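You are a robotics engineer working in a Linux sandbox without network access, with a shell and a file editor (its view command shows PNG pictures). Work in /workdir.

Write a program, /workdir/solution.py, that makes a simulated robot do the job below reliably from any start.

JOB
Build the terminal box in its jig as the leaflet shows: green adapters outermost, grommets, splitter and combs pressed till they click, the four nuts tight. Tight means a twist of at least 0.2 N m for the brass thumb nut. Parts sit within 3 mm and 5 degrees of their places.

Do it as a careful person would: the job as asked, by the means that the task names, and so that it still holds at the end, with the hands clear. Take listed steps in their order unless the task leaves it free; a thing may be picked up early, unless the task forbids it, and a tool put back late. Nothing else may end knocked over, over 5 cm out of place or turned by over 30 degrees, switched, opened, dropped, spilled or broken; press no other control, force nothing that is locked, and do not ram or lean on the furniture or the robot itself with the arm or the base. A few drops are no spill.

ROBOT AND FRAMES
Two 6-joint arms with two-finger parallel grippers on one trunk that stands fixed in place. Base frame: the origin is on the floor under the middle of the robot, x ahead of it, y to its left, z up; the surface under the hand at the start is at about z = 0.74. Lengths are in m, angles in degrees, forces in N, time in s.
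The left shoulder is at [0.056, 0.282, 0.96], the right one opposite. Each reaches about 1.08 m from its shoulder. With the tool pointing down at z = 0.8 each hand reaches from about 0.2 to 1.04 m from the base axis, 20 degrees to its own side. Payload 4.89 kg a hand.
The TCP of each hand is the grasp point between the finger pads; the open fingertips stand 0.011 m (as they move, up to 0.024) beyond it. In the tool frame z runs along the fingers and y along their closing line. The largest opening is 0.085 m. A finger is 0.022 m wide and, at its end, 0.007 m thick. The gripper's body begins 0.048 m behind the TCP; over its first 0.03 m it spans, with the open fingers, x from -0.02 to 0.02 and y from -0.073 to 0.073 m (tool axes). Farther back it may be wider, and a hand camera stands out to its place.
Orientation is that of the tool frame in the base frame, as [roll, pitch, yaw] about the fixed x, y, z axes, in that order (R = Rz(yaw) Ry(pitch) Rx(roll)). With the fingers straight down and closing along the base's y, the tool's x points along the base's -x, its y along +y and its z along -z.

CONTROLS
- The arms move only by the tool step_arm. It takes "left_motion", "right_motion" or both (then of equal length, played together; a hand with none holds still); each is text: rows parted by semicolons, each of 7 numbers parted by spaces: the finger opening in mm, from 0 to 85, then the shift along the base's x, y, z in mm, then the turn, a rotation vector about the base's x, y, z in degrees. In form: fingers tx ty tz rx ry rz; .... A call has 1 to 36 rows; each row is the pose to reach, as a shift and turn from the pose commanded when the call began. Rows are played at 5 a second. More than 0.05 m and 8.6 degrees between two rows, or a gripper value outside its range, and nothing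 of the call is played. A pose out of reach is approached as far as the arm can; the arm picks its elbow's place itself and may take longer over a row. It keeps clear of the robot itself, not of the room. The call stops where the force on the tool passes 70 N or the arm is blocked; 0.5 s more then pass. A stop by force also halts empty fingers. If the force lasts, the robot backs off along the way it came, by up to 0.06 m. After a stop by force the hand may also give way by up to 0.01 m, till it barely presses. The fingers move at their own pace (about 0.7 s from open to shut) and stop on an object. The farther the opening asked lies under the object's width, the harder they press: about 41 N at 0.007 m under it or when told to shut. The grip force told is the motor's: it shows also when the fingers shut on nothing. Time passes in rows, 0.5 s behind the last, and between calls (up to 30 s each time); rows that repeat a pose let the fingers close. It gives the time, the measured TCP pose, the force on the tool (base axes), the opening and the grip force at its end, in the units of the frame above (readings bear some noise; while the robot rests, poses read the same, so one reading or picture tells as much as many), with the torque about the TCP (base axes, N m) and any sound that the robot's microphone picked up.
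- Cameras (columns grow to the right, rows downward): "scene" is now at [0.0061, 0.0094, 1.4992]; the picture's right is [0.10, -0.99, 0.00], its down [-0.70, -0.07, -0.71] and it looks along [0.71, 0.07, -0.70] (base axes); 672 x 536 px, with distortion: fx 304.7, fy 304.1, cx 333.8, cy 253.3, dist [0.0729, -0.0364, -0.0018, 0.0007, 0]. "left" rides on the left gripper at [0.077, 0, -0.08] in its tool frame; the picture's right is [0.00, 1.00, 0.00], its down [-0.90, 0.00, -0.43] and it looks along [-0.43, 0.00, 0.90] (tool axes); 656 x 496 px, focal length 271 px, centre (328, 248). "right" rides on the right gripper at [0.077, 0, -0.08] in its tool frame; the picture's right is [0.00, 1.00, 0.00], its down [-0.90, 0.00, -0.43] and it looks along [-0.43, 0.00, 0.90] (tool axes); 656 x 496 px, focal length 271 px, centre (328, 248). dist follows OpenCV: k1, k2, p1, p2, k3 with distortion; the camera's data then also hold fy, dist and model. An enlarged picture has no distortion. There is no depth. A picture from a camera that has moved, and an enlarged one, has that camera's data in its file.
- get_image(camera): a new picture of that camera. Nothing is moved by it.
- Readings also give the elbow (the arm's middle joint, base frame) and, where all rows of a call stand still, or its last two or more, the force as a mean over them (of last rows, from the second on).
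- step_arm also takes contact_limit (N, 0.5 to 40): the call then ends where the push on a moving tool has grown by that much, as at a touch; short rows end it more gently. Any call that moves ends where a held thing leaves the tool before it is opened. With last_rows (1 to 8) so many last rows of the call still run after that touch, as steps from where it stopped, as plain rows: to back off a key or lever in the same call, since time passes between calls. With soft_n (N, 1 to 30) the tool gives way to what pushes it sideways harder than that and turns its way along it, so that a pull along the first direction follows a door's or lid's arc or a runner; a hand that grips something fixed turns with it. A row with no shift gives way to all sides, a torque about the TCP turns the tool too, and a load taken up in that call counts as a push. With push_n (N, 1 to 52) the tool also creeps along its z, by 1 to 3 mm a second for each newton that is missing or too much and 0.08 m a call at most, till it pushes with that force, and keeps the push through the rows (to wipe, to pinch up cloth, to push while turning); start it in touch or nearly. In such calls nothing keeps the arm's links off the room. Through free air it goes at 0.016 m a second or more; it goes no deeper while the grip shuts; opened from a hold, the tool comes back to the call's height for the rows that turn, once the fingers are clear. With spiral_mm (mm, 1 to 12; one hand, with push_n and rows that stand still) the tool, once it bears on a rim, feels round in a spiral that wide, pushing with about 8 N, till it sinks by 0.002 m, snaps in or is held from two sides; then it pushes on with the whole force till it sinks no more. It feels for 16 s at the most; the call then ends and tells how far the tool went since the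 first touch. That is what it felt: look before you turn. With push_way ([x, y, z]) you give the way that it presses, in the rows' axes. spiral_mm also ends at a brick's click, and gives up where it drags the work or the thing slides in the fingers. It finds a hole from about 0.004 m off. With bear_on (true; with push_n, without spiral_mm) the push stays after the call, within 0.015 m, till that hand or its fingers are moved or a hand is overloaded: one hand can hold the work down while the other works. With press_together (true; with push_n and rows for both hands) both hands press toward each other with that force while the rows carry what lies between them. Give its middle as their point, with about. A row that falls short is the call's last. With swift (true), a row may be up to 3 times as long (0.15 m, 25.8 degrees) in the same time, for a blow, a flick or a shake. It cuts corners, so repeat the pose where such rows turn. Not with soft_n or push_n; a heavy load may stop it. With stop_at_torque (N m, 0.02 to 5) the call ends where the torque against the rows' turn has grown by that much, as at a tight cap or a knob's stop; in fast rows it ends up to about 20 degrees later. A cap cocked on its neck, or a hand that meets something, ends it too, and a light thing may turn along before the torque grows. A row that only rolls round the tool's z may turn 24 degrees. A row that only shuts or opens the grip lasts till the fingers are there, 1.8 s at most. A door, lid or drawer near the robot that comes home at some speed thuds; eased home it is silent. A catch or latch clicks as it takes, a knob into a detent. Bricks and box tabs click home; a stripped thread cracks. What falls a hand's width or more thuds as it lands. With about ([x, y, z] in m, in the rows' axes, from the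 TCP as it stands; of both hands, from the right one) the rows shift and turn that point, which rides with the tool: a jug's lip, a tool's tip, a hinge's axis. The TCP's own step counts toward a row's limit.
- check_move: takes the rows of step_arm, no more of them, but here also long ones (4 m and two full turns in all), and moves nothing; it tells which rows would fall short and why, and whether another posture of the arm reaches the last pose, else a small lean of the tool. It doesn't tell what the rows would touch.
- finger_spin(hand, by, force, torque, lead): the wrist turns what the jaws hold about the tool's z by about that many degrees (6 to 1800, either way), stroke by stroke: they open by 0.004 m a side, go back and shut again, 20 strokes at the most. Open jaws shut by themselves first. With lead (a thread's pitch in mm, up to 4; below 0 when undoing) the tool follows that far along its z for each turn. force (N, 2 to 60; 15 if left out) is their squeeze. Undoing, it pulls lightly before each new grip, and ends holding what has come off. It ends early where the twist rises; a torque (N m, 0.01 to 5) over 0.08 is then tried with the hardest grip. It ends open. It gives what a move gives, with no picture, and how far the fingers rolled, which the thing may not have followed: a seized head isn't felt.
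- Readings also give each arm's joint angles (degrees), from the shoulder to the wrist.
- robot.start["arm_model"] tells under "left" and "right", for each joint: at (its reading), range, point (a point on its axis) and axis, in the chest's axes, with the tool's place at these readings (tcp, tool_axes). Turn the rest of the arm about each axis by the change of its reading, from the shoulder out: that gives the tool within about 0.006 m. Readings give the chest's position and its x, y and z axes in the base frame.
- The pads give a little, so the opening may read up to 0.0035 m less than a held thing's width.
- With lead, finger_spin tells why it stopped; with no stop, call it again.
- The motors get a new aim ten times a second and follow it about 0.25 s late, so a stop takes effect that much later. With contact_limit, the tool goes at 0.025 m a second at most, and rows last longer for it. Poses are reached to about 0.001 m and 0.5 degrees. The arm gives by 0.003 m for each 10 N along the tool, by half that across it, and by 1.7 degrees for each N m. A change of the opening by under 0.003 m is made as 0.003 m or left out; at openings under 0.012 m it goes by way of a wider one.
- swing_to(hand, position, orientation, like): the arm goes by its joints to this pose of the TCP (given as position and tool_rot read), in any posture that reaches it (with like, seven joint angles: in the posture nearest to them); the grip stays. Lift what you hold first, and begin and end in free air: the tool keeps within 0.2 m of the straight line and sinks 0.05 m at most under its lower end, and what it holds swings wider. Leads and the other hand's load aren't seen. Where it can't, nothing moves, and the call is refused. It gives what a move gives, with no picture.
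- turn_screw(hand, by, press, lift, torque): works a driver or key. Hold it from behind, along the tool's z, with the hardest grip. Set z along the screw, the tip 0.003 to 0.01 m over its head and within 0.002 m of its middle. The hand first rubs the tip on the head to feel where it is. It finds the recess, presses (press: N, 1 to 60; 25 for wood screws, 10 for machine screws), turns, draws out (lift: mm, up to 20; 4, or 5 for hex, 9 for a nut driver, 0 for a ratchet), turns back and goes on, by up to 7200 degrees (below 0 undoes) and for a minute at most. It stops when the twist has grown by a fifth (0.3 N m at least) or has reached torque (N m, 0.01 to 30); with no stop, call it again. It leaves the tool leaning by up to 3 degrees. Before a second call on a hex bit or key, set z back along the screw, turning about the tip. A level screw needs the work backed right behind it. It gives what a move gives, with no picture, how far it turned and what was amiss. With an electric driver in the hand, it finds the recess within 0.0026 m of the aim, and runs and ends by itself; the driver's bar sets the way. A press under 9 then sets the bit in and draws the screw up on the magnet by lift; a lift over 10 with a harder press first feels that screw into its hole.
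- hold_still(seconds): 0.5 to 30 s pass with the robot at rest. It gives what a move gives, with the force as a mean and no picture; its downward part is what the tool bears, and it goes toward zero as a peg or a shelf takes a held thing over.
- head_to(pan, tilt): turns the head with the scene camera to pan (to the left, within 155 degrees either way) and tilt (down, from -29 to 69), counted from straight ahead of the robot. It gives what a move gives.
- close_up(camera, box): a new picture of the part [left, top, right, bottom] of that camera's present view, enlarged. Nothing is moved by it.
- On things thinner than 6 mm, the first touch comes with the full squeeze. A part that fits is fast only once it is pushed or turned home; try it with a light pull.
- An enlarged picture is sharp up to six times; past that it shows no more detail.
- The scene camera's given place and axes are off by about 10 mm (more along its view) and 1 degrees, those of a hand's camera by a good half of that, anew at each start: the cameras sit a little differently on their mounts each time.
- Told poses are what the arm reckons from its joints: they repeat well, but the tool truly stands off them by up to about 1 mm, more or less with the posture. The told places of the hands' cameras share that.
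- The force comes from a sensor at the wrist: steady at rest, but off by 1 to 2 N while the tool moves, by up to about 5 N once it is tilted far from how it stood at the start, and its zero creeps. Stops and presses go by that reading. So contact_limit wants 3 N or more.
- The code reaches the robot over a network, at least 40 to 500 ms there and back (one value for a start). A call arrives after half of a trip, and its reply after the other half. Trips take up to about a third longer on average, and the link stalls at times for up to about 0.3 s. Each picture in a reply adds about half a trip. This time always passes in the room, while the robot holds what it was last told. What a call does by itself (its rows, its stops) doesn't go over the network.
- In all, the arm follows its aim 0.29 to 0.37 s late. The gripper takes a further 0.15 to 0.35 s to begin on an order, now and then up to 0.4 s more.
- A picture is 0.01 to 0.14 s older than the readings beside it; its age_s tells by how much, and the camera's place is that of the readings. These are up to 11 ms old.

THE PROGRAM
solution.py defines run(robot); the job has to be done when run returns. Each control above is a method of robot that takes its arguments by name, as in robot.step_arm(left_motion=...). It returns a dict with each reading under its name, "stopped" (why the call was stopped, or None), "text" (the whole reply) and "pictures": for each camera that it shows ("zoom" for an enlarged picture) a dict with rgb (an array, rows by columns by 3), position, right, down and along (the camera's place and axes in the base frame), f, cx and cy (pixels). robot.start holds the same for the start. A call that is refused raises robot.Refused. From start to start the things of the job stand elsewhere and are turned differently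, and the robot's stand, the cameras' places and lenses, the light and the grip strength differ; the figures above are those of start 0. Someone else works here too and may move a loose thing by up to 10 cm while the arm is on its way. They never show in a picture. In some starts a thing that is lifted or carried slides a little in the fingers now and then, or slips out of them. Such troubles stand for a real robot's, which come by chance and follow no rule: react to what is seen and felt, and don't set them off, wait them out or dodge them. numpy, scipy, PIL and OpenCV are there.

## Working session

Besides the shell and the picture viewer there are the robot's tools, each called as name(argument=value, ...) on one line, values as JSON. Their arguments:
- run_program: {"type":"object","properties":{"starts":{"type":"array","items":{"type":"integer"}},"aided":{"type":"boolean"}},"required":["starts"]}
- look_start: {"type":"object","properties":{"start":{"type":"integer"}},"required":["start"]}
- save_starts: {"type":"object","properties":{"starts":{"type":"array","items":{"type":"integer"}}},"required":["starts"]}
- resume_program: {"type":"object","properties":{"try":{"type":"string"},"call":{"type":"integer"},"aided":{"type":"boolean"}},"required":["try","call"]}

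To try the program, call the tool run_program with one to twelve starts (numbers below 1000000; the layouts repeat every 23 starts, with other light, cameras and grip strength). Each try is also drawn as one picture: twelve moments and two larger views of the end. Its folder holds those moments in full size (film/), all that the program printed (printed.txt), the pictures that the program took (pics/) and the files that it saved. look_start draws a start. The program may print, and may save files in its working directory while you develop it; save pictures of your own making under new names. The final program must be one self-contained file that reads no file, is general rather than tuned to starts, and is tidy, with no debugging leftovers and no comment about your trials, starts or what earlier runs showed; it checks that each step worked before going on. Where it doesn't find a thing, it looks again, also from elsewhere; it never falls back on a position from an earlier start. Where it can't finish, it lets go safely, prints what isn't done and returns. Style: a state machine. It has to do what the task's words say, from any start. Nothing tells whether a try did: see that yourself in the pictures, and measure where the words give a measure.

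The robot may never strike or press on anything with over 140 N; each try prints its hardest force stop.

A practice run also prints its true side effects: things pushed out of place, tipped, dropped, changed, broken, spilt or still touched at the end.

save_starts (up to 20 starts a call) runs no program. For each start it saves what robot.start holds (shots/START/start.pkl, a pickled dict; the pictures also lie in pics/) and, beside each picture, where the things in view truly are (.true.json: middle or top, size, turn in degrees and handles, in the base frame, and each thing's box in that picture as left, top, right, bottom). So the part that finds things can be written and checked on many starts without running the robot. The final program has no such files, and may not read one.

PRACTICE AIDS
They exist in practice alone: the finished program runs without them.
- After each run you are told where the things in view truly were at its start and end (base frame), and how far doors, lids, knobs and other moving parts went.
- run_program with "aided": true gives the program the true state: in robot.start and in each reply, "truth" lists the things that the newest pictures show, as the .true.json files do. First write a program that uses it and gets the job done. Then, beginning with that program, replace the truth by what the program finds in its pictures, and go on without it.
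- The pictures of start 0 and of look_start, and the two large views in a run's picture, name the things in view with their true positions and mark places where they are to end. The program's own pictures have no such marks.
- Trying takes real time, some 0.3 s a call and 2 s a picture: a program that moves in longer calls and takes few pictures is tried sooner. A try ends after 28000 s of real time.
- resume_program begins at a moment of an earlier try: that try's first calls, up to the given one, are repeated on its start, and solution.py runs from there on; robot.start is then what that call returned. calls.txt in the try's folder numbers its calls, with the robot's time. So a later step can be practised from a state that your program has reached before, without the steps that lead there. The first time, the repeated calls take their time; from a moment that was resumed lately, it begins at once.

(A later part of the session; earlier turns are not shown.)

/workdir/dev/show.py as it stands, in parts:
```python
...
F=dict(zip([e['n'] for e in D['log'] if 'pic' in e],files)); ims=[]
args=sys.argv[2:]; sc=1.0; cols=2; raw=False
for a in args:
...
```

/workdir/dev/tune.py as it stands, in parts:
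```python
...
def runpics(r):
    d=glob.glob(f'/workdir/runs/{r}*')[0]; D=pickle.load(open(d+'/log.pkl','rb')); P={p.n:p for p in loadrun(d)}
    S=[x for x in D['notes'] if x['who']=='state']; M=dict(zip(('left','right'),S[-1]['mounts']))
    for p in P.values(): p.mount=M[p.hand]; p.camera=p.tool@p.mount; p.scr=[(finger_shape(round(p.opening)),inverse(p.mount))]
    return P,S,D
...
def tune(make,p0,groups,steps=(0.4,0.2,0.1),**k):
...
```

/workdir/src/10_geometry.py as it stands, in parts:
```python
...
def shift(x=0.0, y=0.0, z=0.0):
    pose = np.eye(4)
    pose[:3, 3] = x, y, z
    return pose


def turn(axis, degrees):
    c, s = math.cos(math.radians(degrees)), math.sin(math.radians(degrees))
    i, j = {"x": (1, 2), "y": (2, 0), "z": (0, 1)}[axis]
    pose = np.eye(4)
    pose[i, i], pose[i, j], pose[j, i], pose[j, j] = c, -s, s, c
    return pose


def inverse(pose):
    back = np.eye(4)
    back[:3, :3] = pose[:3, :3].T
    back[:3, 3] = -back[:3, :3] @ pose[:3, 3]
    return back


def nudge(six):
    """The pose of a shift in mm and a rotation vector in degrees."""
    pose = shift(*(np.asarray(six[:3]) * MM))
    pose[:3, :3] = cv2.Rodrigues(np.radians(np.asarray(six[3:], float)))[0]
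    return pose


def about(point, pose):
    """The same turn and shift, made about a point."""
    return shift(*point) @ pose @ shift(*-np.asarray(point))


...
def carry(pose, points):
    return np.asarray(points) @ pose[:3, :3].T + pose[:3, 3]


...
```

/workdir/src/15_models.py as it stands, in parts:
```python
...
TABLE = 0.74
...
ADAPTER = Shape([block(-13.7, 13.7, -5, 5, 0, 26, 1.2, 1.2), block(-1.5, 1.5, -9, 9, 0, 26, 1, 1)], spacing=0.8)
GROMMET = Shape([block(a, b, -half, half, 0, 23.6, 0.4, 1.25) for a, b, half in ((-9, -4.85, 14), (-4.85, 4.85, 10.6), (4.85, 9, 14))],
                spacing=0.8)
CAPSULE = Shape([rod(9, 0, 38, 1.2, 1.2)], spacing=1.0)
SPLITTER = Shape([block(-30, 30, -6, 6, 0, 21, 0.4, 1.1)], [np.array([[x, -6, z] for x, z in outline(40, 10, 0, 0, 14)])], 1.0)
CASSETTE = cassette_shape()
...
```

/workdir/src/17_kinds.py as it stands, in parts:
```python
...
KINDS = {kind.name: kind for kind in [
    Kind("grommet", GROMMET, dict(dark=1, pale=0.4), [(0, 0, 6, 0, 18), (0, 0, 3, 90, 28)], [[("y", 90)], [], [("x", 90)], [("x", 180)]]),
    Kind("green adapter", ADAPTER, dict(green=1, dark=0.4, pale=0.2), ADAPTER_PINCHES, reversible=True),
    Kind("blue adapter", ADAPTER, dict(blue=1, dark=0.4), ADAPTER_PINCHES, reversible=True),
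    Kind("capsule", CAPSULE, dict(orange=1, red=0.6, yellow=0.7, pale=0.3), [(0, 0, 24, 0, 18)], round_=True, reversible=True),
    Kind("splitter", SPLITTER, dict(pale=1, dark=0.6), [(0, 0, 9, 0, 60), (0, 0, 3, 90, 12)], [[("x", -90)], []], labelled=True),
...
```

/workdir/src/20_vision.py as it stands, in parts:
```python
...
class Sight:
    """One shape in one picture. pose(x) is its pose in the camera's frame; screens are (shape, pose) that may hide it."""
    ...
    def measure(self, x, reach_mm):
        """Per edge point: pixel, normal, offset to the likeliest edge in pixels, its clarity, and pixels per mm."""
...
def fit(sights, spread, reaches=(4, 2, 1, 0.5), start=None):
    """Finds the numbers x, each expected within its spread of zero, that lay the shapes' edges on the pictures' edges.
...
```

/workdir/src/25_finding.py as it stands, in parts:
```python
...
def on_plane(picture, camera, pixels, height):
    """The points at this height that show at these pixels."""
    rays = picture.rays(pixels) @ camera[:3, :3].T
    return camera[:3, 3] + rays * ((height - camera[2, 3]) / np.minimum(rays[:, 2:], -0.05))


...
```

```bash
cd /workdir && cut -c1-230 runs/010_start0/trace.txt | head -330
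```

```text
[0] SURVEY grommet left t=0
[5] CALIBRATE grommet right t=12
[11]      fit_mount [ 3.  -3.6  9.2 -0.4  0.3 -0.5 -4.2 -7.2 -0.1 -0.2] sup [0.7  0.69 0.68 0.52 0.53 0.55] 16589
[18]      fit_mount [ 1.8  1.   5.9  0.7 -0.1  0.5  0.6  0.7 -0.  -0.2] sup [0.76 0.71 0.74 0.58 0.58 0.57] 16957
[18]     things com91 yel97 gro91 nut91 whi93 blu96 blu98 cap95 gas60 nut99 gre94 nut95 gre96 spl80 lid100 nut96 cov100 gro82 com90 [795.64  99.35 739.99] -90.02 [array([-105.  ,  248.22,    0.  ,    0.  ,    0.  ,   -3.15])]
[18]     plan left stage [957.6  190.63] -> [707.6  265.63] tilt 45 roll -107->-55 w 28.0 op 40.0 cpu 0.2
[18] AIM grommet left t=60
[21]     sup 66 54 43 40 66 54 43 39 16 17 8 8 21 32 26 18 12 12 7 7
[21]     plan left stage [958.86 189.13] -> [708.86 264.13] tilt 45 roll -100->-49 w 28.0 op 40.0 cpu 2.2
[21] PICK grommet left t=72
[24]      fit_loose [-0.1  0.2 -0.   0.   0.  -0.1] sup [0.62 0.7 ] 642
[29] STAGE grommet left t=91
[31]      fit_held [ 0.1  0.2  0.   0.   0.1 -0.1] sup 0.77 283
[31]      fit_held [ 0.2 -0.6 -0.8  0.5  2.2  0.3] sup 0.77 158
[34]     step_arm ['contact_limit'] z 25.2 F [1.5, -0.8, 1.0] op 28.1 stopped in row 4 (left hand): touch
[36]     plan left final [708.86 264.13] -> [767.68 198.86] tilt 0 roll 45->-6 w 18.0 op 30.0 cpu 0.0
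[36] AIM grommet left t=107
[40]     sup 42 42 12 12 75 75 15 15 41 29 15 20 75 75 14 14 45 51 14 21
[40]     plan left final [710.57 264.62] -> [767.68 198.86] tilt 0 roll 45->-6 w 18.0 op 30.0 cpu 2.5
[40] PICK grommet left t=115
[42]      fit_loose [-0.1 -0.  -0.3  0.   0.   0. ] sup [0.72 0.74] 652
[48] INSERT grommet left t=133
[50]      fit_held [-0.2 -0.1 -0.  -0.1  0.1 -0.1] sup 0.67 291
[50]      fit_held [-0.5 -0.1  0.1 -0.2  0.7 -0.2] sup 0.68 289
[51]      fit_housing [-0.   0.  -0.6  0.   0.   0. ] sup 0.55 3627
[55]     short 1.61
[55] PRESS grommet left t=148
[59]     step_arm ['push_n'] z 66.4 F [-5.4, 1.1, 21.1] op 0.0 
[60]     step_arm ['push_n'] z 65.4 F [-9.5, 1.9, 35.5] op 0.0 heard: snap
[61]     short 1.55
[61] CHECK grommet left t=161
[63]      fit_seated [-0.2  0.1  3.4 -0.1 -0.1  0.1] sup 0.77 307
[63]     plan left stage [865.55 549.87] -> [859.65 560.08] tilt 0 roll 18->78 w 28.0 op 40.0 cpu 0.1
[63] AIM grommet left t=163
[66]     sup 76 56 52 49 76 57 14 22 33 33 12 12 33 38 18 17 17 17 11 11
[66]     plan left stage [865.77 551.73] -> [868.41 540.23] tilt 0 roll 5->-84 w 28.0 op 40.0 cpu 2.1
[66] PICK grommet left t=168
[69]      fit_loose [-0. -0.  0.  0.  0. -0.] sup [0.76 0.47] 684
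[74] STAGE grommet left t=186
[76]      fit_held [ 0.2 -0.   0.  -0.1  0.   0. ] sup 0.65 275
[76]      fit_held [ 0.1 -0.   0.2 -0.2  0.1 -0.1] sup 0.64 278
[78]     step_arm ['contact_limit'] z 25.8 F [0.2, 0.0, 1.1] op 27.6 stopped in row 4 (left hand): touch
[80]     plan left stage [865.77 551.73] -> [865.77 551.73] tilt 44 roll 115->79 w 28.0 op 40.0 cpu 0.0
[80] AIM grommet left t=199
[83]     sup 56 60 39 43 56 60 39 43 17 16 8 8 31 24 17 17 15 15 8 8
[83]     plan left stage [866.42 552.22] -> [866.42 552.22] tilt 44 roll 80->115 w 28.0 op 40.0 cpu 2.5
[83] PICK grommet left t=207
[85]      fit_loose [-0.  -0.6 -0.6  0.   0.  -0.1] sup [0.49 0.6 ] 643
[90] STAGE grommet left t=225
[93]      fit_held [-0.8  0.3 -0.  -0.2  0.3  0.1] sup 0.72 260
[93]      fit_held [-0.5  0.5 -1.4 -0.9  4.6 -0. ] sup 0.68 136
[95]     step_arm ['contact_limit'] z 24.2 F [-0.3, 0.4, 3.1] op 28.1 stopped in row 5 (left hand): touch
[97]     plan left final [866.42 552.22] -> [823.68 198.84] tilt 0 roll 5->-6 w 18.0 op 30.0 cpu 0.0
[97] AIM grommet left t=240
[100]     sup 34 37 15 13 58 58 13 13 24 31 12 19 58 58 14 14 64 64 14 14
[100]     plan left stage [866.35 553.46] -> [863.72 564.96] tilt 45 roll 80->115 w 28.0 op 40.0 cpu 1.9
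[100] PICK grommet left t=246
[102]      fit_loose [-0.2  0.   0.7  0.   0.   0. ] sup [0.65 0.34] 650
[102] MISHAP the grommet isn't where it was
[102] RECOVER grommet left t=255
[103]     plan left stage [866.35 553.46] -> [863.72 564.96] tilt 45 roll 80->115 w 28.0 op 40.0 cpu 0.0
[103] AIM grommet left t=258
[106]     sup 66 66 10 10 31 27 23 24 57 57 11 11 35 37 18 18 66 66 11 11
[106]     plan left stage [866.03 553.25] -> [863.39 564.75] tilt 44 roll 79->115 w 28.0 op 40.0 cpu 2.3
[106] PICK grommet left t=261
[108]      fit_loose [ 0.  -0.5 -1.3  0.   0.   0.1] sup [0.58 0.59] 666
[113] STAGE grommet left t=280
[115]      fit_held [-0.2 -0.2 -0.1 -0.4  0.3  0.3] sup 0.68 321
[115]      fit_held [ 1.1 -0.3 -1.8 -0.6 -0.1  0.3] sup 0.67 321
[119]     plan left stage [866.03 553.25] -> [866.03 553.25] tilt 45 roll 80->115 w 28.0 op 40.0 cpu 0.0
[119] AIM grommet left t=293
[122]     sup 63 42 23 28 42 63 28 28 23 23 11 12 23 30 16 15 19 19 11 11
[122]     plan left stage [866.35 554.22] -> [866.35 554.22] tilt 45 roll 80->115 w 28.0 op 40.0 cpu 2.0
[122] PICK grommet left t=296
[125]      fit_loose [-0.  -0.5 -0.4  0.   0.  -0.1] sup [0.49 0.8 ] 584
[131] STAGE grommet left t=317
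[133]      fit_held [-0.6 -0.  -0.  -0.   0.1  0. ] sup 0.78 282
[133]      fit_held [-0.3  0.5 -1.2 -0.6  2.6 -0.1] sup 0.73 137
[135]     step_arm ['contact_limit'] z 24.2 F [-1.0, 0.0, 3.2] op 28.1 stopped in row 5 (left hand): touch
[137]     plan left final [866.35 554.22] -> [823.68 198.84] tilt 0 roll 5->-6 w 18.0 op 30.0 cpu 0.0
[137] AIM grommet left t=331
[140]     sup 72 72 9 9 72 72 13 13 43 50 14 18 45 45 11 11
[140]     plan left final [866.06 553.99] -> [823.68 198.84] tilt 0 roll 5->-6 w 18.0 op 30.0 cpu 1.8
[140] PICK grommet left t=336
[142]      fit_loose [-0.1  0.   0.1  0.   0.  -0.1] sup [0.72 0.7 ] 686
[148] INSERT grommet left t=354
[150]      fit_held [-0.1 -0.1  0.  -0.1  0.1  0. ] sup 0.65 285
[150]      fit_held [-0.7 -0.1  0.6 -0.2  0.8 -0. ] sup 0.67 284
[151]      fit_housing [ 0.3 -0.5 -0.3  0.   0.   0.1] sup 0.51 3291
[155]     short 1.96
[155] PRESS grommet left t=370
[159]     step_arm ['push_n'] z 65.3 F [-6.8, 1.3, 21.7] op 0.0 heard: snap
[160]     short 1.25
[160] CHECK grommet left t=380
[162]      fit_seated [ 0.1  0.4  3.  -0.1 -0.1  0.2] sup 0.74 309
[162]     plan left final [623.84 -53.31] -> [750.62  33.37] tilt 0 roll -17->-19 w 27.4 op 39.4 cpu 0.1
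[162] AIM green adapter left t=382
[165]     sup 82 82 18 18 82 82 19 19
[165]     plan left final [622.68 -53.98] -> [750.62  33.37] tilt 0 roll -17->-19 w 27.4 op 39.4 cpu 0.9
[165] PICK green adapter left t=386
[167]      fit_loose [ 0.1 -0.1 -0.6  0.   0.  -0. ] sup [0.81 0.88] 491
[172] INSERT green adapter left t=403
[174]      fit_held [-0.1 -0.1 -0.  -0.1  0.2  0. ] sup 0.77 218
[174]      fit_held [ 0.2 -0.1 -0.4 -0.2  0.1 -0. ] sup 0.77 218
[175]      fit_housing [ 0.2 -0.1 -0.1  0.   0.  -0. ] sup 0.49 2696
[180]     short -0.17
[180] CHECK green adapter left t=417
[183]      fit_seated [-0.2 -0.1  0.2 -0.1  0.   0.2] sup 0.77 217
[183]     plan left final [741.43 -71.35] -> [780.62  33.36] tilt 0 roll 64->-18 w 27.4 op 39.4 cpu 0.0
[183] AIM blue adapter left t=420
[186]     sup 59 59 14 14 59 59 16 16
[186]     plan left final [741.73 -71.7 ] -> [780.62  33.36] tilt 0 roll 64->-18 w 27.4 op 39.4 cpu 0.8
[186] PICK blue adapter left t=425
[188]      fit_loose [-0.2 -0.1 -0.5  0.   0.   0. ] sup [0.56 0.76] 492
[193] INSERT blue adapter left t=442
[195]      fit_held [-0.3 -0.2 -0.  -0.2  0.2  0.2] sup 0.76 222
[195]      fit_held [ 0.1 -0.2 -0.4 -0.2  0.2  0.3] sup 0.76 220
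[196]      fit_housing [ 0.  -0.3  0.2  0.   0.   0. ] sup 0.53 3087
[200]     short -0.57
[200] CHECK blue adapter left t=456
[202]      fit_seated [-0.5  0.4 -0.4 -0.   0.1 -0.1] sup 0.80 215
[202]     plan left final [634.94  18.72] -> [810.62  33.35] tilt 0 roll -3->-18 w 27.4 op 39.4 cpu 0.0
[202] AIM blue adapter left t=458
[205]     sup 77 77 18 18 77 77 10 10
[205]     plan left final [634.45  18.53] -> [810.62  33.35] tilt 0 roll -4->-18 w 27.4 op 39.4 cpu 1.0
[205] PICK blue adapter left t=462
[207]      fit_loose [ 0.   0.  -0.2  0.   0.  -0. ] sup [0.77 0.85] 484
[212] INSERT blue adapter left t=478
[214]      fit_held [-0.2 -0.1 -0.  -0.1  0.1 -0.1] sup 0.78 217
[214]      fit_held [ 0.1 -0.1 -0.4 -0.2 -0.  -0.2] sup 0.78 217
[215]      fit_housing [ 0.1 -0.1  0.3  0.   0.  -0.1] sup 0.48 3310
[219]     short -0.43
[219] CHECK blue adapter left t=491
[221]      fit_seated [-0.   0.1  0.1 -0.1  0.1  0.4] sup 0.81 218
[221]     plan right final [ 766.62 -193.82] -> [840.62  33.33] tilt 0 roll -21->21 w 27.4 op 39.4 cpu 0.0
[221] AIM green adapter left t=493
[225]     sup 72 72 11 11 72 72 19 19
[225]     plan right final [ 766.32 -193.11] -> [840.62  33.33] tilt 0 roll -19->21 w 27.4 op 39.4 cpu 0.9
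[225] PICK green adapter right t=503
[227]      fit_loose [-0.   0.1 -0.2  0.   0.  -0.2] sup [0.71 0.82] 495
[233] INSERT green adapter right t=520
[235]      fit_held [-0.1 -0.1 -0.  -0.2  0.2  0.2] sup 0.74 194
[235]      fit_held [ 0.1 -0.1 -0.3 -0.2  0.3  0.3] sup 0.75 195
[236]      fit_housing [-0.7 -0.2  0.5  0.   0.   0.2] sup 0.46 2484
[240]     short -0.34
[240] CHECK green adapter right t=534
[242]      fit_seated [-0.  -0.2  0.7  0.1  0.1 -0.1] sup 0.81 220
[242]     plan left final [ 719.87 -116.91] -> [834.63  73.34] tilt 0 roll 0->14 w 18.0 op 30.0 cpu 0.1
[242] AIM capsule right t=536
[246]     sup 76 76 76 76 76 76 76 76
[246]     plan left final [ 719.92 -117.91] -> [834.63  73.34] tilt 0 roll 0->14 w 18.0 op 30.0 cpu 0.5
[246] PICK capsule left t=548
[248]      fit_loose [ 0.  -0.   0.2  0.   0.   0. ] sup [0.76 0.81] 302
[253] INSERT capsule left t=563
[255]      fit_held [ 0.  -0.1  0.  -0.1  0.1  0. ] sup 0.80 160
[255]      fit_held [-0.1 -0.1  0.1 -0.1  0.2  0.3] sup 0.81 160
[256]      fit_housing [ 0.4 -0.5 -0.1  0.   0.  -0. ] sup 0.49 3331
[260]     short 0.11
[260] CHECK capsule left t=576
[262]      fit_seated [-0.   0.4  0.2 -0.4 -0.1 -0. ] sup 0.88 113
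[262]     plan left stage [631.95 100.92] -> [631.95 100.92] tilt 44 roll 63->61 w 60.0 op 72.0 cpu 0.2
[262] AIM splitter left t=579
[266]     sup 74 48 5 5 74 35 5 4 25 26 6 4
[266]     plan left stage [631.96  99.72] -> [631.96  99.72] tilt 45 roll 60->59 w 60.0 op 72.0 cpu 1.0
[266] PICK splitter left t=585
[268]      fit_loose [-0.1 -0.1 -0.2  0.   0.  -0. ] sup [0.74 0.66] 887
[274] STAGE splitter left t=603
[276]      fit_held [ 0.2 -0.1  0.   0.1 -0.2  0.1] sup 0.72 429
[276]      fit_held [-0.3  0.1  0.4  0.4  2.  -0. ] sup 0.69 428
[278]     step_arm ['contact_limit'] z 21.2 F [0.9, -0.2, 0.3] op 60.0 stopped in row 5 (left hand): touch
[280]     plan left final [631.96  99.72] -> [833.65 129.34] tilt 0 roll -97->-11 w 60.0 op 72.0 cpu 0.0
[280] AIM splitter left t=618
[283]     sup 71 71 2 2 71 71 2 2
[283]     plan left final [632.05  99.83] -> [833.65 129.34] tilt 0 roll -97->-11 w 60.0 op 72.0 cpu 0.9
[283] PICK splitter left t=626
[285]      fit_loose [ 0.2 -0.   0.   0.   0.   0.2] sup [0.72 0.79] 892
[291] INSERT splitter left t=642
[293]      fit_held [-0.5 -0.2 -0.  -0.1  0.2  0.1] sup 0.70 438
[293]      fit_held [-0.5 -0.2 -0.1 -0.2  0.3  0.1] sup 0.70 437
[294]      fit_housing [ 0.2 -0.4 -0.2  0.   0.   0. ] sup 0.44 2798
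[298]     short 1.45
[298] PRESS splitter left t=656
[302]     step_arm ['push_n'] z 64.7 F [-5.6, 1.5, 21.1] op 0.0 heard: snap
[303]     short 1.13
[303] CHECK splitter left t=666
[305]      fit_seated [-0.7 -0.1 -0.2  0.2  3.5  0.1] sup 0.71 378
[305]     plan left final [694.66 502.81] -> [782.65 111.36] tilt 0 roll -70->75 w 56.0 op 68.0 cpu 0.1
[305] AIM white cassette left t=668
[309]     sup 87 87
[309]     plan left final [696.57 503.69] -> [782.65 111.36] tilt 0 roll -70->75 w 56.0 op 68.0 cpu 0.6
[309] PICK white cassette left t=675
[311]      fit_loose [-0.2 -0.   0.2  0.   0.  -0.1] sup [0.81 0.85] 1487
[316] INSERT white cassette left t=689
[318]      fit_held [ 0.  -0.   0.  -0.2  0.1 -0.1] sup 0.85 717
[318]      fit_held [ 0.  -0.1  0.  -0.2  0.1 -0.1] sup 0.85 717
[319]      fit_housing [ 0.1 -1.1  0.1  0.   0.  -0.1] sup 0.49 2556
[323]     step_arm ['push_n', 'spiral_mm'] z 35.5 F [-6.2, 2.4, 7.3] op 56.4 the left tool went since the first touch: [-0.001, 0.0012, -0.001]
[325]     short 1.03
[325] CHECK white cassette left t=727
[327]      fit_seated [ 0.   0.7  2.3  0.2 -0.1  0.3] sup 0.91 736
[327]     plan left final [793.11 579.29] -> [782.65 111.36] tilt 0 roll 38->76 w 22.0 op 34.0 cpu 0.1
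[327] AIM comb left t=729
[330]     sup 86 86 7 7 86 86 5 5
[330]     plan left final [793.16 580.  ] -> [782.65 111.36] tilt 0 roll -48->-13 w 40.0 op 52.0 cpu 0.8
[330] PICK comb left t=734
[332]      fit_loose [-0.1 -0.  -0.4  0.   0.  -0. ] sup [0.89 0.88] 537
[337] INSERT comb left t=751
[339]      fit_held [ 0.  -0.   0.   0.  -0.  -0.1] sup 0.77 273
[339]      fit_held [-0.4 -0.1  0.8  0.  -0.6 -0.2] sup 0.77 274
[340]      fit_housing [ 0.5 -0.6  0.1  0.   0.   0. ] sup 0.51 2431
[342]     step_arm ['contact_limit'] z 42.3 F [0.5, -0.1, 1.1] op 40.0 stopped in row 4 (left hand): touch
[343]     step_arm ['push_n', 'spiral_mm'] z 42.4 F [0.2, -0.4, 1.1] op 40.0 the left tool went since the first touch: [-0.0025, 0.0007, 0.0003] stopped in row 15 (left hand): it sank and bears again, or is held from two sides
[345]     short 3.64
[345] PRESS comb left t=772
[348]     step_arm ['contact_limit'] z 48.4 F [-0.1, 0.1, 0.8] op 0.0 stopped in row 5 (left hand): touch
[349]     step_arm ['push_n'] z 48.0 F [-3.4, 1.7, 21.0] op 0.0 
[350]     step_arm ['push_n'] z 46.7 F [-6.8, 3.3, 35.3] op 0.0 heard: snap
[351]     short 4.27
[351] CHECK comb left t=786
[353]      fit_seated [-0.1 -0.3  0.4 -0.3  1.5 -0.1] sup 0.66 242
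[353]     plan left final [759.6 354.7] -> [782.65 111.36] tilt 0 roll -86->76 w 56.0 op 68.0 cpu 0.0
[353] AIM yellow cassette left t=788
[356]     sup 91 91
[356]     plan left final [759.09 354.73] -> [782.65 111.36] tilt 0 roll -86->76 w 56.0 op 68.0 cpu 0.4
[356] PICK yellow cassette left t=793
[358]      fit_loose [-0.1  0.  -0.2  0.   0.  -0. ] sup [0.9  0.88] 1515
[363] INSERT yellow cassette left t=807
[365]      fit_held [-0.3  0.1 -0.1  0.3  0.  -0.1] sup 0.84 743
[365]      fit_held [-0.3  0.1 -0.3  0.3  0.1 -0.1] sup 0.85 742
[366]      fit_housing [-0.6 -1.1  0.2  0.   0.   0. ] sup 0.50 2536
[369]     step_arm ['push_n', 'spiral_mm'] z 46.7 F [0.5, -0.6, 0.6] op 55.9 the left tool went since the first touch: [-0.0009, 0.0019, -0.0001] stopped in row 15 (left hand): it sank and bears again, or is held from two sides
[371]     short 1.62
[371] CHECK yellow cassette left t=830
[374]      fit_seated [-0.2  2.1  2.1  0.2 -0.1  0.1] sup 0.92 745
[374]     plan left final [722.58 602.04] -> [782.65 111.36] tilt 0 roll 2->76 w 22.0 op 34.0 cpu 0.0
[374] AIM comb left t=834
[377]     sup 87 87 4 4 87 87 4 4
[377]     plan left final [722.01 602.56] -> [782.65 111.36] tilt 0 roll 3->76 w 22.0 op 34.0 cpu 0.6
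[377] PICK comb left t=840
[379]      fit_loose [-0.   0.  -0.3  0.   0.  -0. ] sup [0.87 0.84] 487
[385] INSERT comb left t=855
[388]      fit_held [ 0.1  0.2  0.  -0.1 -0.2 -0.2] sup 0.78 203
[388]      fit_held [-0.2  0.1  1.2 -0.1 -1.8  0. ] sup 0.82 207
[389]      fit_housing [-0.3  0.4  0.1  0.   0.   0. ] sup 0.48 2408
[393]     short 3.39
[393] PRESS comb left t=871
[396]     step_arm ['contact_limit'] z 60.4 F [-1.0, 0.4, 1.1] op 0.0 stopped in row 4 (left hand): touch
[397]     step_arm ['push_n'] z 59.8 F [-3.0, -0.5, 21.0] op 0.0 
[398]     step_arm ['push_n'] z 58.6 F [-8.8, 0.7, 34.7] op 0.0 heard: snap
[399]     short 4.27
[399] CHECK comb left t=884
[401]      fit_seated [-0.1 -0.1  2.9 -0.3 -0.1  0. ] sup 0.85 240
[401]     plan left stage [958.88  44.39] -> [ 733.88 -105.61] tilt 9 roll -137->-152 w 56.0 op 68.0 cpu 0.1
[401] AIM lid left t=886
[404]     sup 92 92
[404]     plan left stage [958.16  43.11] -> [ 733.16 -106.89] tilt 9 roll -136->-151 w 56.0 op 68.0 cpu 0.3
[404] PICK lid left t=895
[406]      fit_loose [-0.1  0.  -0.1  0.   0.  -0. ] sup [0.86 0.8 ] 724
[411] STAGE lid left t=910
[413]      fit_held [-0.7  0.   0.1 -0.2  0.2 -0.3] sup 0.88 341
[413]      fit_held [-0.7  0.   0.2 -0.3  0.2 -0.4] sup 0.88 341
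[416]     step_arm ['contact_limit'] z 22.8 F [-0.4, -0.4, 0.8] op 55.9 stopped in row 4 (left hand): touch
[418]     plan left final [ 733.16 -106.89] -> [782.65 111.36] tilt 0 roll 26->76 w 56.0 op 68.0 cpu 0.0
[418] AIM lid left t=924
[421]     sup 92 92
[421]     plan left final [ 734.38 -106.9 ] -> [782.65 111.36] tilt 0 roll 26->76 w 56.0 op 68.0 cpu 0.3
[421] PICK lid left t=931
[423]      fit_loose [-0.1 -0.  -0.3  0.   0.   0. ] sup [0.88 0.85] 751
[428] INSERT lid left t=946
[430]      fit_held [-0.1  0.  -0.2  0.  -0.  -0.1] sup 0.80 383
[430]      fit_held [-0.   0.  -0.5  0.1  0.2 -0. ] sup 0.82 382
[431]      fit_housing [-0.4  0.3  0.2  0.   0.  -0. ] sup 0.52 2558
[434]     step_arm ['push_n', 'spiral_mm'] z 56.8 F [7.0, -1.8, 2.1] op 55.9 the left tool went since the first touch: [-0.002, 0.0001, -0.0002]
[436]     short 1.38
[436] CHECK lid left t=976
[439]      fit_seated [ 0.2 -0.3  2.4  0.4 -0.  -0. ] sup 0.92 355
[439]     plan right final [ 969.9  -241.35] -> [795.64  99.35] tilt 0 roll -45->-61 w 5.5 op 17.5 cpu 0.1
[439] AIM gasket left t=979
[444]     sup 64
[444]     plan right final [ 967.31 -240.26] -> [795.64  99.35] tilt 0 roll -44->-61 w 5.5 op 17.5 cpu 0.3
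[444] PICK gasket right t=990
[446]      fit_loose [-0.2  0.4  0.1  0.   0.  -0.2] sup [0.56 0.59] 2872
[451] INSERT gasket right t=1004
[453]      fit_held [-0.3 -0.4 -0.1 -0.1  0.2 -0.1] sup 0.79 884
[453]      fit_held [-0.6  0.7 -0.5  0.1  0.4 -0.1] sup 0.70 780
[454]      fit_housing [-1.1  1.1  0.5  0.   0.   0.1] sup 0.46 2021
[458]     short 0.20
[458] CHECK gasket right t=1017
[461]      fit_seated [ 0.2 -0.   0.5 -0.5 -0.1  0.2] sup 0.82 1496
[461]     plan left final [911.41 356.55] -> [795.64  99.35] tilt 0 roll -82->76 w 14.0 op 26.0 cpu 0.0
[461] AIM cover right t=1021
[465]     sup 84 84
[465]     plan left final [910.92 354.27] -> [795.64  99.35] tilt 0 roll -82->76 w 14.0 op 26.0 cpu 0.2
[465] PICK cover left t=1031
[467]      fit_loose [-0.1 -0.   0.   0.   0.  -0. ] sup [0.84 0.81] 2323
[473] INSERT cover left t=1048
[475]      fit_held [-0.3  0.  -0.  -0.1  0.  -0.1] sup 0.80 899
[475]      fit_held [-0.3  0.  -0.  -0.1  0.  -0.1] sup 0.80 897
[476]      fit_housing [-0. -0. -0.  0.  0. -0.] sup 0.05 8
[480]     short -0.09
[480] CHECK cover left t=1065
[482]      fit_seated [ 0.2  0.8  0.5  0.3 -0.2 -0.1] sup 0.82 1303
[482]     plan left final [792.88 -62.85] -> [715.67 169.38] tilt 0 roll 5->-9 w 24.6 op 36.6 cpu 0.1
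[482] AIM nut left t=1068
[485]     sup 77 77 77 77 77 77 77 77
[485]     plan left final [794.41 -63.51] -> [715.67 169.38] tilt 0 roll 5->-9 w 24.6 op 36.6 cpu 0.5
[485] PICK nut left t=1073
[487]      fit_loose [-0.  -0.1  0.1  0.   0.   0. ] sup [0.76 0.82] 401
[492] INSERT nut left t=1087
[494]      fit_held [-0.2 -0.   0.   0.1  0.1 -0. ] sup 0.84 180
[494]      fit_held [-0.4 -0.   0.4  0.2 -0.1 -0.1] sup 0.85 180
[495]      fit_housing [ 0.1  0.2  0.3  0.   0.  -0.1] sup 0.49 616
[497]     step_arm ['contact_limit'] z 91.9 F [-0.7, 0.0, 0.6] op 23.9 stopped in row 5 (left hand): touch
[497]     short 5.72
[497] TIGHTEN nut left t=1096
[498]     finger_spin ['hand', 'by', 'force', 'torque', 'lead'] z 91.0 F [0.1, -0.2, 0.3] op 36.3 fingers rolled: 1060.0 strokes: 7
[499]     finger_spin ['hand', 'by', 'force', 'torque', 'lead'] z 88.8 F [0.3, 0.1, 0.2] op 37.3 fingers rolled: 900.0 strokes: 6
[500]     finger_spin ['hand', 'by', 'force', 'torque', 'lead'] z 88.7 F [1.1, -0.5, -1.1] op 36.3 fingers rolled: 408.0 strokes: 5 stopped: the twist at the wrist rose to the torque asked for
[501] CHECK nut left t=1274
[503]      fit_seated [ 0.4  0.1 -1.2 -0.   0.1  0. ] sup 0.77 205
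[503]     plan left final [666.25 166.73] -> [875.62  29.32] tilt 0 roll -10->12 w 24.6 op 36.6 cpu 0.1
[503] AIM nut left t=1277
[506]     sup 77 77 77 77 77 77 77 77
[506]     plan left final [666.31 166.88] -> [875.62  29.32] tilt 0 roll -10->12 w 24.6 op 36.6 cpu 0.5
[506] PICK nut left t=1280
[508]      fit_loose [ 0.  -0.1 -0.4  0.   0.   0. ] sup [0.76 0.81] 401
[513] INSERT nut left t=1294
[516]      fit_held [ 0.3  0.   0.   0.  -0.  -0. ] sup 0.34 185
[516]      fit_held [-5.3  0.5  9.1 -1.1  1.6  0.1] sup 0.29 180
[517]      fit_housing [ 0.4 -0.2  0.2  0.   0.  -0. ] sup 0.18 152
```

View /workdir/runs/010_start0/film.png

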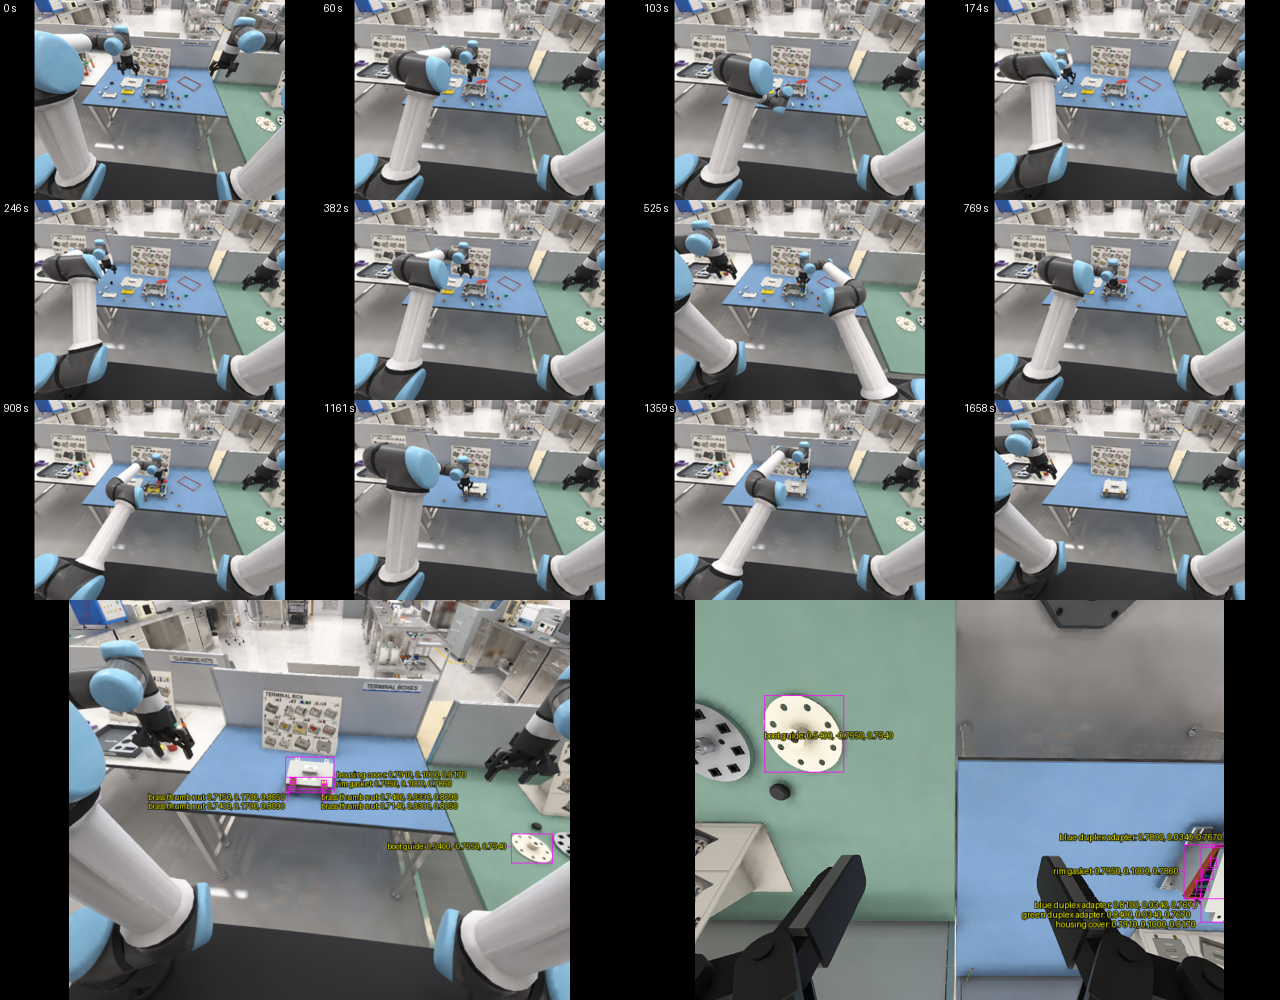

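```bash
cd /workdir && cut -c1-200 runs/010_start0/trace.txt | tail -n +331; timeout 100 python3 -u dev/show.py 010 s0.66 c3 482 494 495 503 505 516 517 525 540
```

```text
[520]     step_arm ['contact_limit'] z 103.0 F [-2.3, 2.5, 10.3] op 23.9 stopped in row 5 (left hand): touch
[520]     short 16.66
[520] TIGHTEN nut left t=1306
[521]     finger_spin ['hand', 'by', 'force', 'torque', 'lead'] z 102.5 F [-0.1, 0.2, 0.5] op 36.3 fingers rolled: 142.0 strokes: 4 stopped: the twist at the wrist rose to the torque asked for
[522]     finger_spin ['hand', 'by', 'force', 'torque', 'lead'] z 102.1 F [-0.3, 0.1, 0.6] op 35.2 fingers rolled: 0.0 strokes: 2 stopped: the twist at the wrist rose to the torque asked for
[523]     finger_spin ['hand', 'by', 'force', 'torque', 'lead'] z 101.1 F [0.0, 0.1, -0.1] op 34.7 fingers rolled: 0.0 strokes: 2 stopped: the twist at the wrist rose to the torque asked for
[524] CHECK nut left t=1359
[526]      fit_seated [ 0.1 -0.6  3.1  0.   0.   0. ] sup 0.24 205
[526]     plan left final [ 640.59 -123.56] -> [715.62  29.38] tilt 0 roll -3->9 w 24.6 op 36.6 cpu 0.0
[526] AIM nut left t=1362
[530]     sup 76 76 76 76 76 76 76 76
[530]     plan left final [ 639.97 -123.73] -> [715.62  29.38] tilt 0 roll -3->9 w 24.6 op 36.6 cpu 0.5
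[530] PICK nut left t=1368
[533]      fit_loose [ 0.  -0.1 -0.4  0.   0.   0. ] sup [0.77 0.85] 401
[538] INSERT nut left t=1384
[541]      fit_held [-0.1 -0.1 -0.   0.  -0.1 -0. ] sup 0.86 180
[541]      fit_held [ 0.1 -0.1 -0.2  0.1 -0.2 -0.1] sup 0.86 180
[542]      fit_housing [-0.   0.1  0.5  0.   0.  -0.1] sup 0.51 572
[544]     step_arm ['contact_limit'] z 91.7 F [-0.3, 0.4, 1.7] op 24.4 stopped in row 6 (left hand): touch
[544]     short 4.77
[544] TIGHTEN nut left t=1393
[545]     finger_spin ['hand', 'by', 'force', 'torque', 'lead'] z 90.1 F [-0.2, -0.4, 0.4] op 37.3 fingers rolled: 1040.0 strokes: 7
[546]     finger_spin ['hand', 'by', 'force', 'torque', 'lead'] z 88.2 F [-0.3, -0.5, 0.3] op 37.3 fingers rolled: 900.0 strokes: 6
[547]     finger_spin ['hand', 'by', 'force', 'torque', 'lead'] z 87.4 F [-0.3, -0.2, -0.3] op 36.3 fingers rolled: 486.0 strokes: 5 stopped: the twist at the wrist rose to the torque asked for
[548] CHECK nut left t=1575
[550]      fit_seated [ 0.2 -0.1 -1.9 -0.   0.2 -0. ] sup 0.83 205
[550]     plan left final [644.33 356.78] -> [875.67 169.32] tilt 0 roll 7->-8 w 24.6 op 36.6 cpu 0.0
[550] AIM nut left t=1578
[553]     sup 79 79 79 79 79 79 79 79
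[553]     plan left final [644.65 356.89] -> [875.67 169.32] tilt 0 roll 7->-8 w 24.6 op 36.6 cpu 0.6
[553] PICK nut left t=1583
[555]      fit_loose [ 0.1 -0.1 -0.5  0.   0.   0. ] sup [0.78 0.84] 401
[560] INSERT nut left t=1598
[563]      fit_held [-0.  -0.1 -0.  -0.  -0.1 -0. ] sup 0.50 180
[563]      fit_held [ 3.4 -0.1 -1.4 -0.  -7.3 -0.1] sup 0.80 188
[564]      fit_housing [ 0.3 -0.2  0.2  0.   0.  -0. ] sup 0.25 77
[567]     step_arm ['contact_limit'] z 94.6 F [0.5, 2.1, -0.2] op 23.7 stopped in row 4 (left hand): touch
[567]     short 9.58
[567] TIGHTEN nut left t=1609
[568]     finger_spin ['hand', 'by', 'force', 'torque', 'lead'] z 90.2 F [-0.6, 0.0, 0.1] op 36.3 fingers rolled: 0.0 strokes: 2 stopped: the twist at the wrist rose to the torque asked for
[569]     finger_spin ['hand', 'by', 'force', 'torque', 'lead'] z 88.7 F [0.5, 0.3, -0.9] op 34.5 fingers rolled: 0.0 strokes: 2 stopped: the twist at the wrist rose to the torque asked for
[570]     finger_spin ['hand', 'by', 'force', 'torque', 'lead'] z 87.3 F [0.4, -0.6, -0.1] op 34.0 fingers rolled: 0.0 strokes: 2 stopped: the twist at the wrist rose to the torque asked for
[571] CHECK nut left t=1648
[573]      fit_seated [-0.4 -0.5  1.3  0.2 -0.2 -0. ] sup 0.21 205
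[573]     plan left final [644.71 356.78] -> [875.67 169.32] tilt 0 roll 6->-8 w 24.6 op 36.6 cpu 0.0
[573] LEAVE  left t=1651
```

View /workdir/v/a.png

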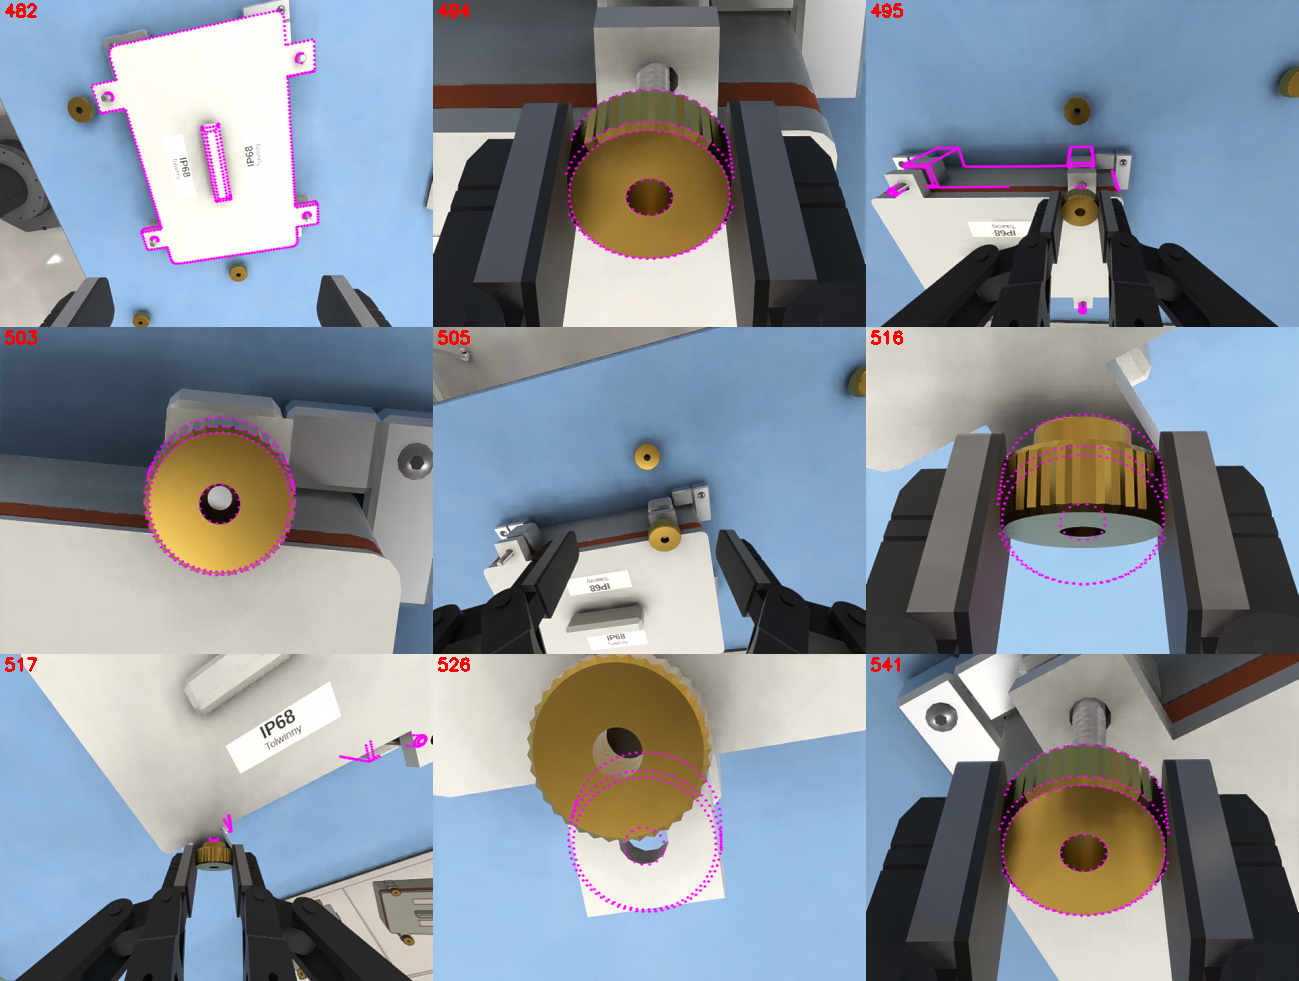

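```bash
cd /workdir && sed -i 's/if a==.raw.: raw=True; continue/if a=="raw": raw=True; continue\n    if a.startswith("g"): gam=float(a[1:]); continue/; s/raw=False$/raw=False; gam=1/; s/^    fits=/    im=(255*(im\/255.)**gam).astype(np.uint8)\n    fits=/' dev/show.py && timeout 100 python3 -u dev/show.py 010 s0.66 c3 g0.55 raw 66 83 85 93 100 102 106 122 140
```

```text
(no output)
```

View /workdir/v/a.png

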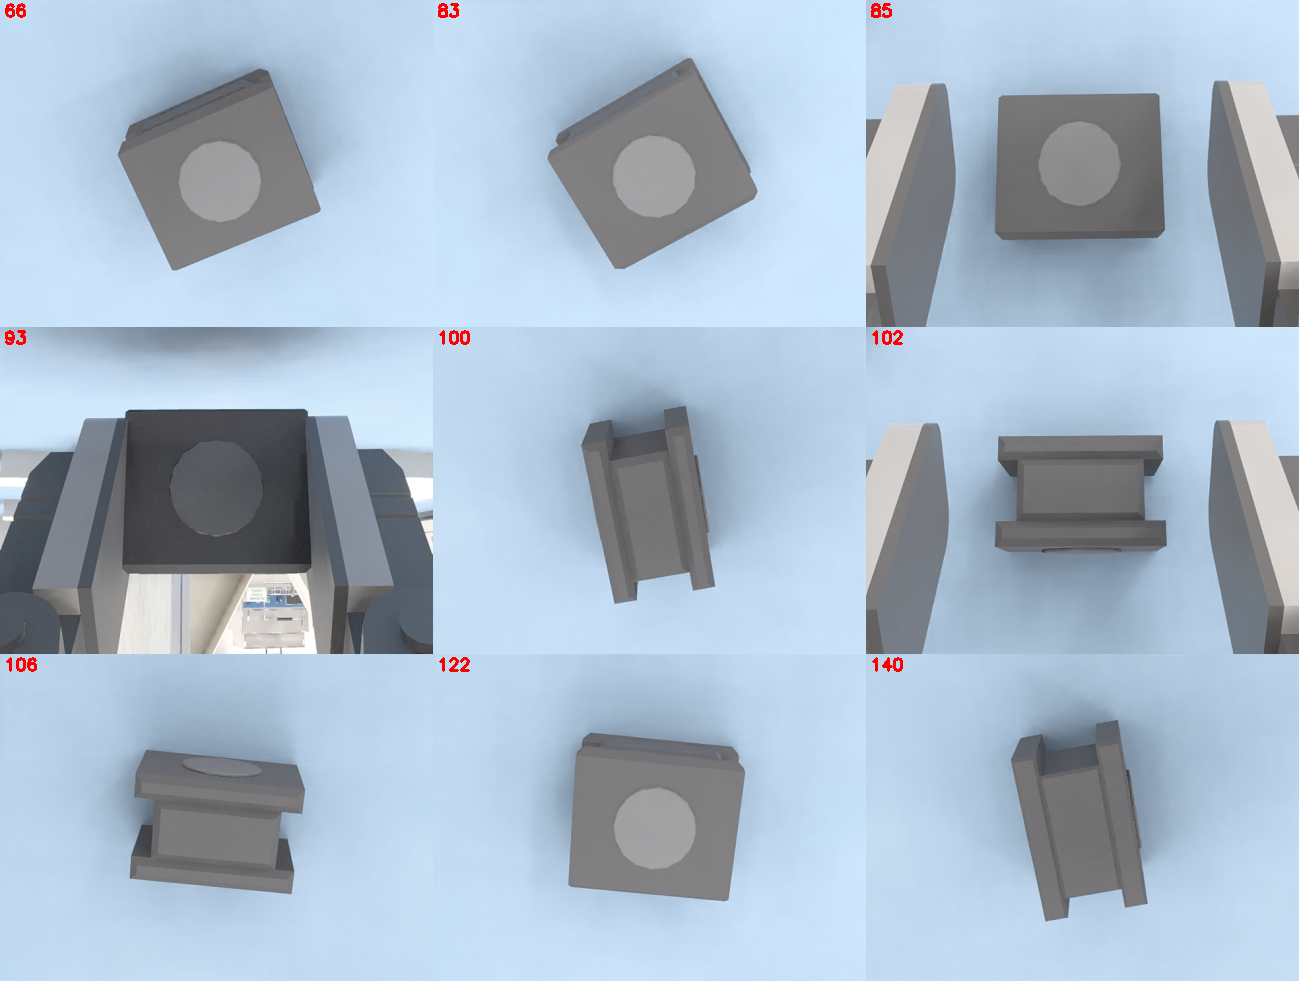

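```bash
cd /workdir && sed -i 's/0, 23.6, 0.4, 1.25) for/0, 23.55, 0, 1.25) for/; s/block(-30, 30, -6, 6, 0, 21, 0.4, 1.1)/block(-30, 30, -6, 6, 0, 20.9, 0, 1.1)/' src/15_models.py && cat > /tmp/g.py <<'E'
exec(open('/workdir/dev/tune.py').read())
sh=GROMMET; K=KINDS['grommet']
for r,ns in (('009',(21,35,49,63)),('010',(21,40,66,83,100,106,122,140))):
  P,S,D=runpics(r)
  for n in ns:
    p=P[n]; c=on_plane(p,p.camera,[p.size/2],TABLE+.01)[0]; res=[]
    for ri,R in enumerate(K.rests):
        best=[]
        for yaw in range(0,360,20):
            pose=shift(c[0],c[1],TABLE)@turn('z',yaw)@R; mid=carry(pose,sh.middle)
            s=Sight(p,sh,lambda x:inverse(p.camera)@about(mid,nudge(x))@pose,p.scr)
            f=fit([s],(4,4,.3,0,0,8),(3,2,1,.5))
            if f.support<0.4: continue
            _,_,off,cl,wt,sc=s.measure(f.x,0.5); eye=inverse(s.pose(f.x))[:3,3]-sh.points[s.chosen]
            sil=((sh.one[s.chosen]*eye).sum(1)>0)!=((sh.two[s.chosen]*eye).sum(1)>0)
            m=cl*np.exp(-(off/np.maximum(.45*sc,1.1))**2); m2=cl*np.exp(-(off/np.maximum(.25*sc,1.1))**2)
            v=[f.support,(wt*m)[sil].sum()/wt[sil].sum(),(wt*m2)[sil].sum()/wt[sil].sum(),((wt*m).sum()-(wt*(1-m))[sil].sum())*.8/100,((wt*m2).sum()-(wt*(1-m2))[sil].sum()-.3*(wt*(1-m2))[~sil].sum())*.8/100]
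            a=round((yaw+f.x[5])/30)%(12 if ri in(0,2) else 6)
            if not any(b[0]==a for b in best): best.append((a,v))
        res+=[(ri,a,v) for a,v in best]
    res.sort(key=lambda t:-t[2][4]); print(r,n,' | '.join('%d/%d '%(ri,a)+' '.join('%d'%(100*x) for x in v) for ri,a,v in res[:3]))
E
timeout 550 python3 -u /tmp/g.py
```

```text
009 21 0/3 65 76 61 181 90 | 0/9 63 81 68 131 61 | 0/0 41 44 33 43 -43
009 35 1/1 87 92 88 116 103 | 3/1 42 89 81 124 39 | 2/1 49 57 45 51 -1
009 49 2/4 80 90 83 177 138 | 2/10 74 70 59 116 73 | 1/4 52 51 38 35 -15
009 63 1/4 91 93 89 154 138 | 3/4 48 92 85 161 76 | 2/10 52 47 35 44 -10
010 21 0/3 65 76 60 184 93 | 0/9 65 82 69 136 69 | 0/0 43 44 34 48 -40
010 40 1/1 88 92 89 118 107 | 3/1 43 90 82 126 44 | 2/7 50 51 41 32 -2
010 66 0/0 79 85 79 242 186 | 0/6 65 84 74 142 86 | 0/9 53 52 48 89 43
010 83 0/3 68 83 70 148 83 | 0/9 56 63 40 128 -1 | 0/6 42 43 31 39 -57
010 100 3/3 64 93 89 199 141 | 1/3 87 92 87 116 100
010 106 3/3 66 93 91 218 159 | 1/3 81 94 91 121 107 | 2/3 40 41 34 7 -28
010 122 0/9 63 72 61 134 65 | 0/3 54 79 64 73 19
010 140 1/3 86 91 88 143 127 | 3/3 45 90 85 151 67 | 2/9 52 51 37 49 -6
```

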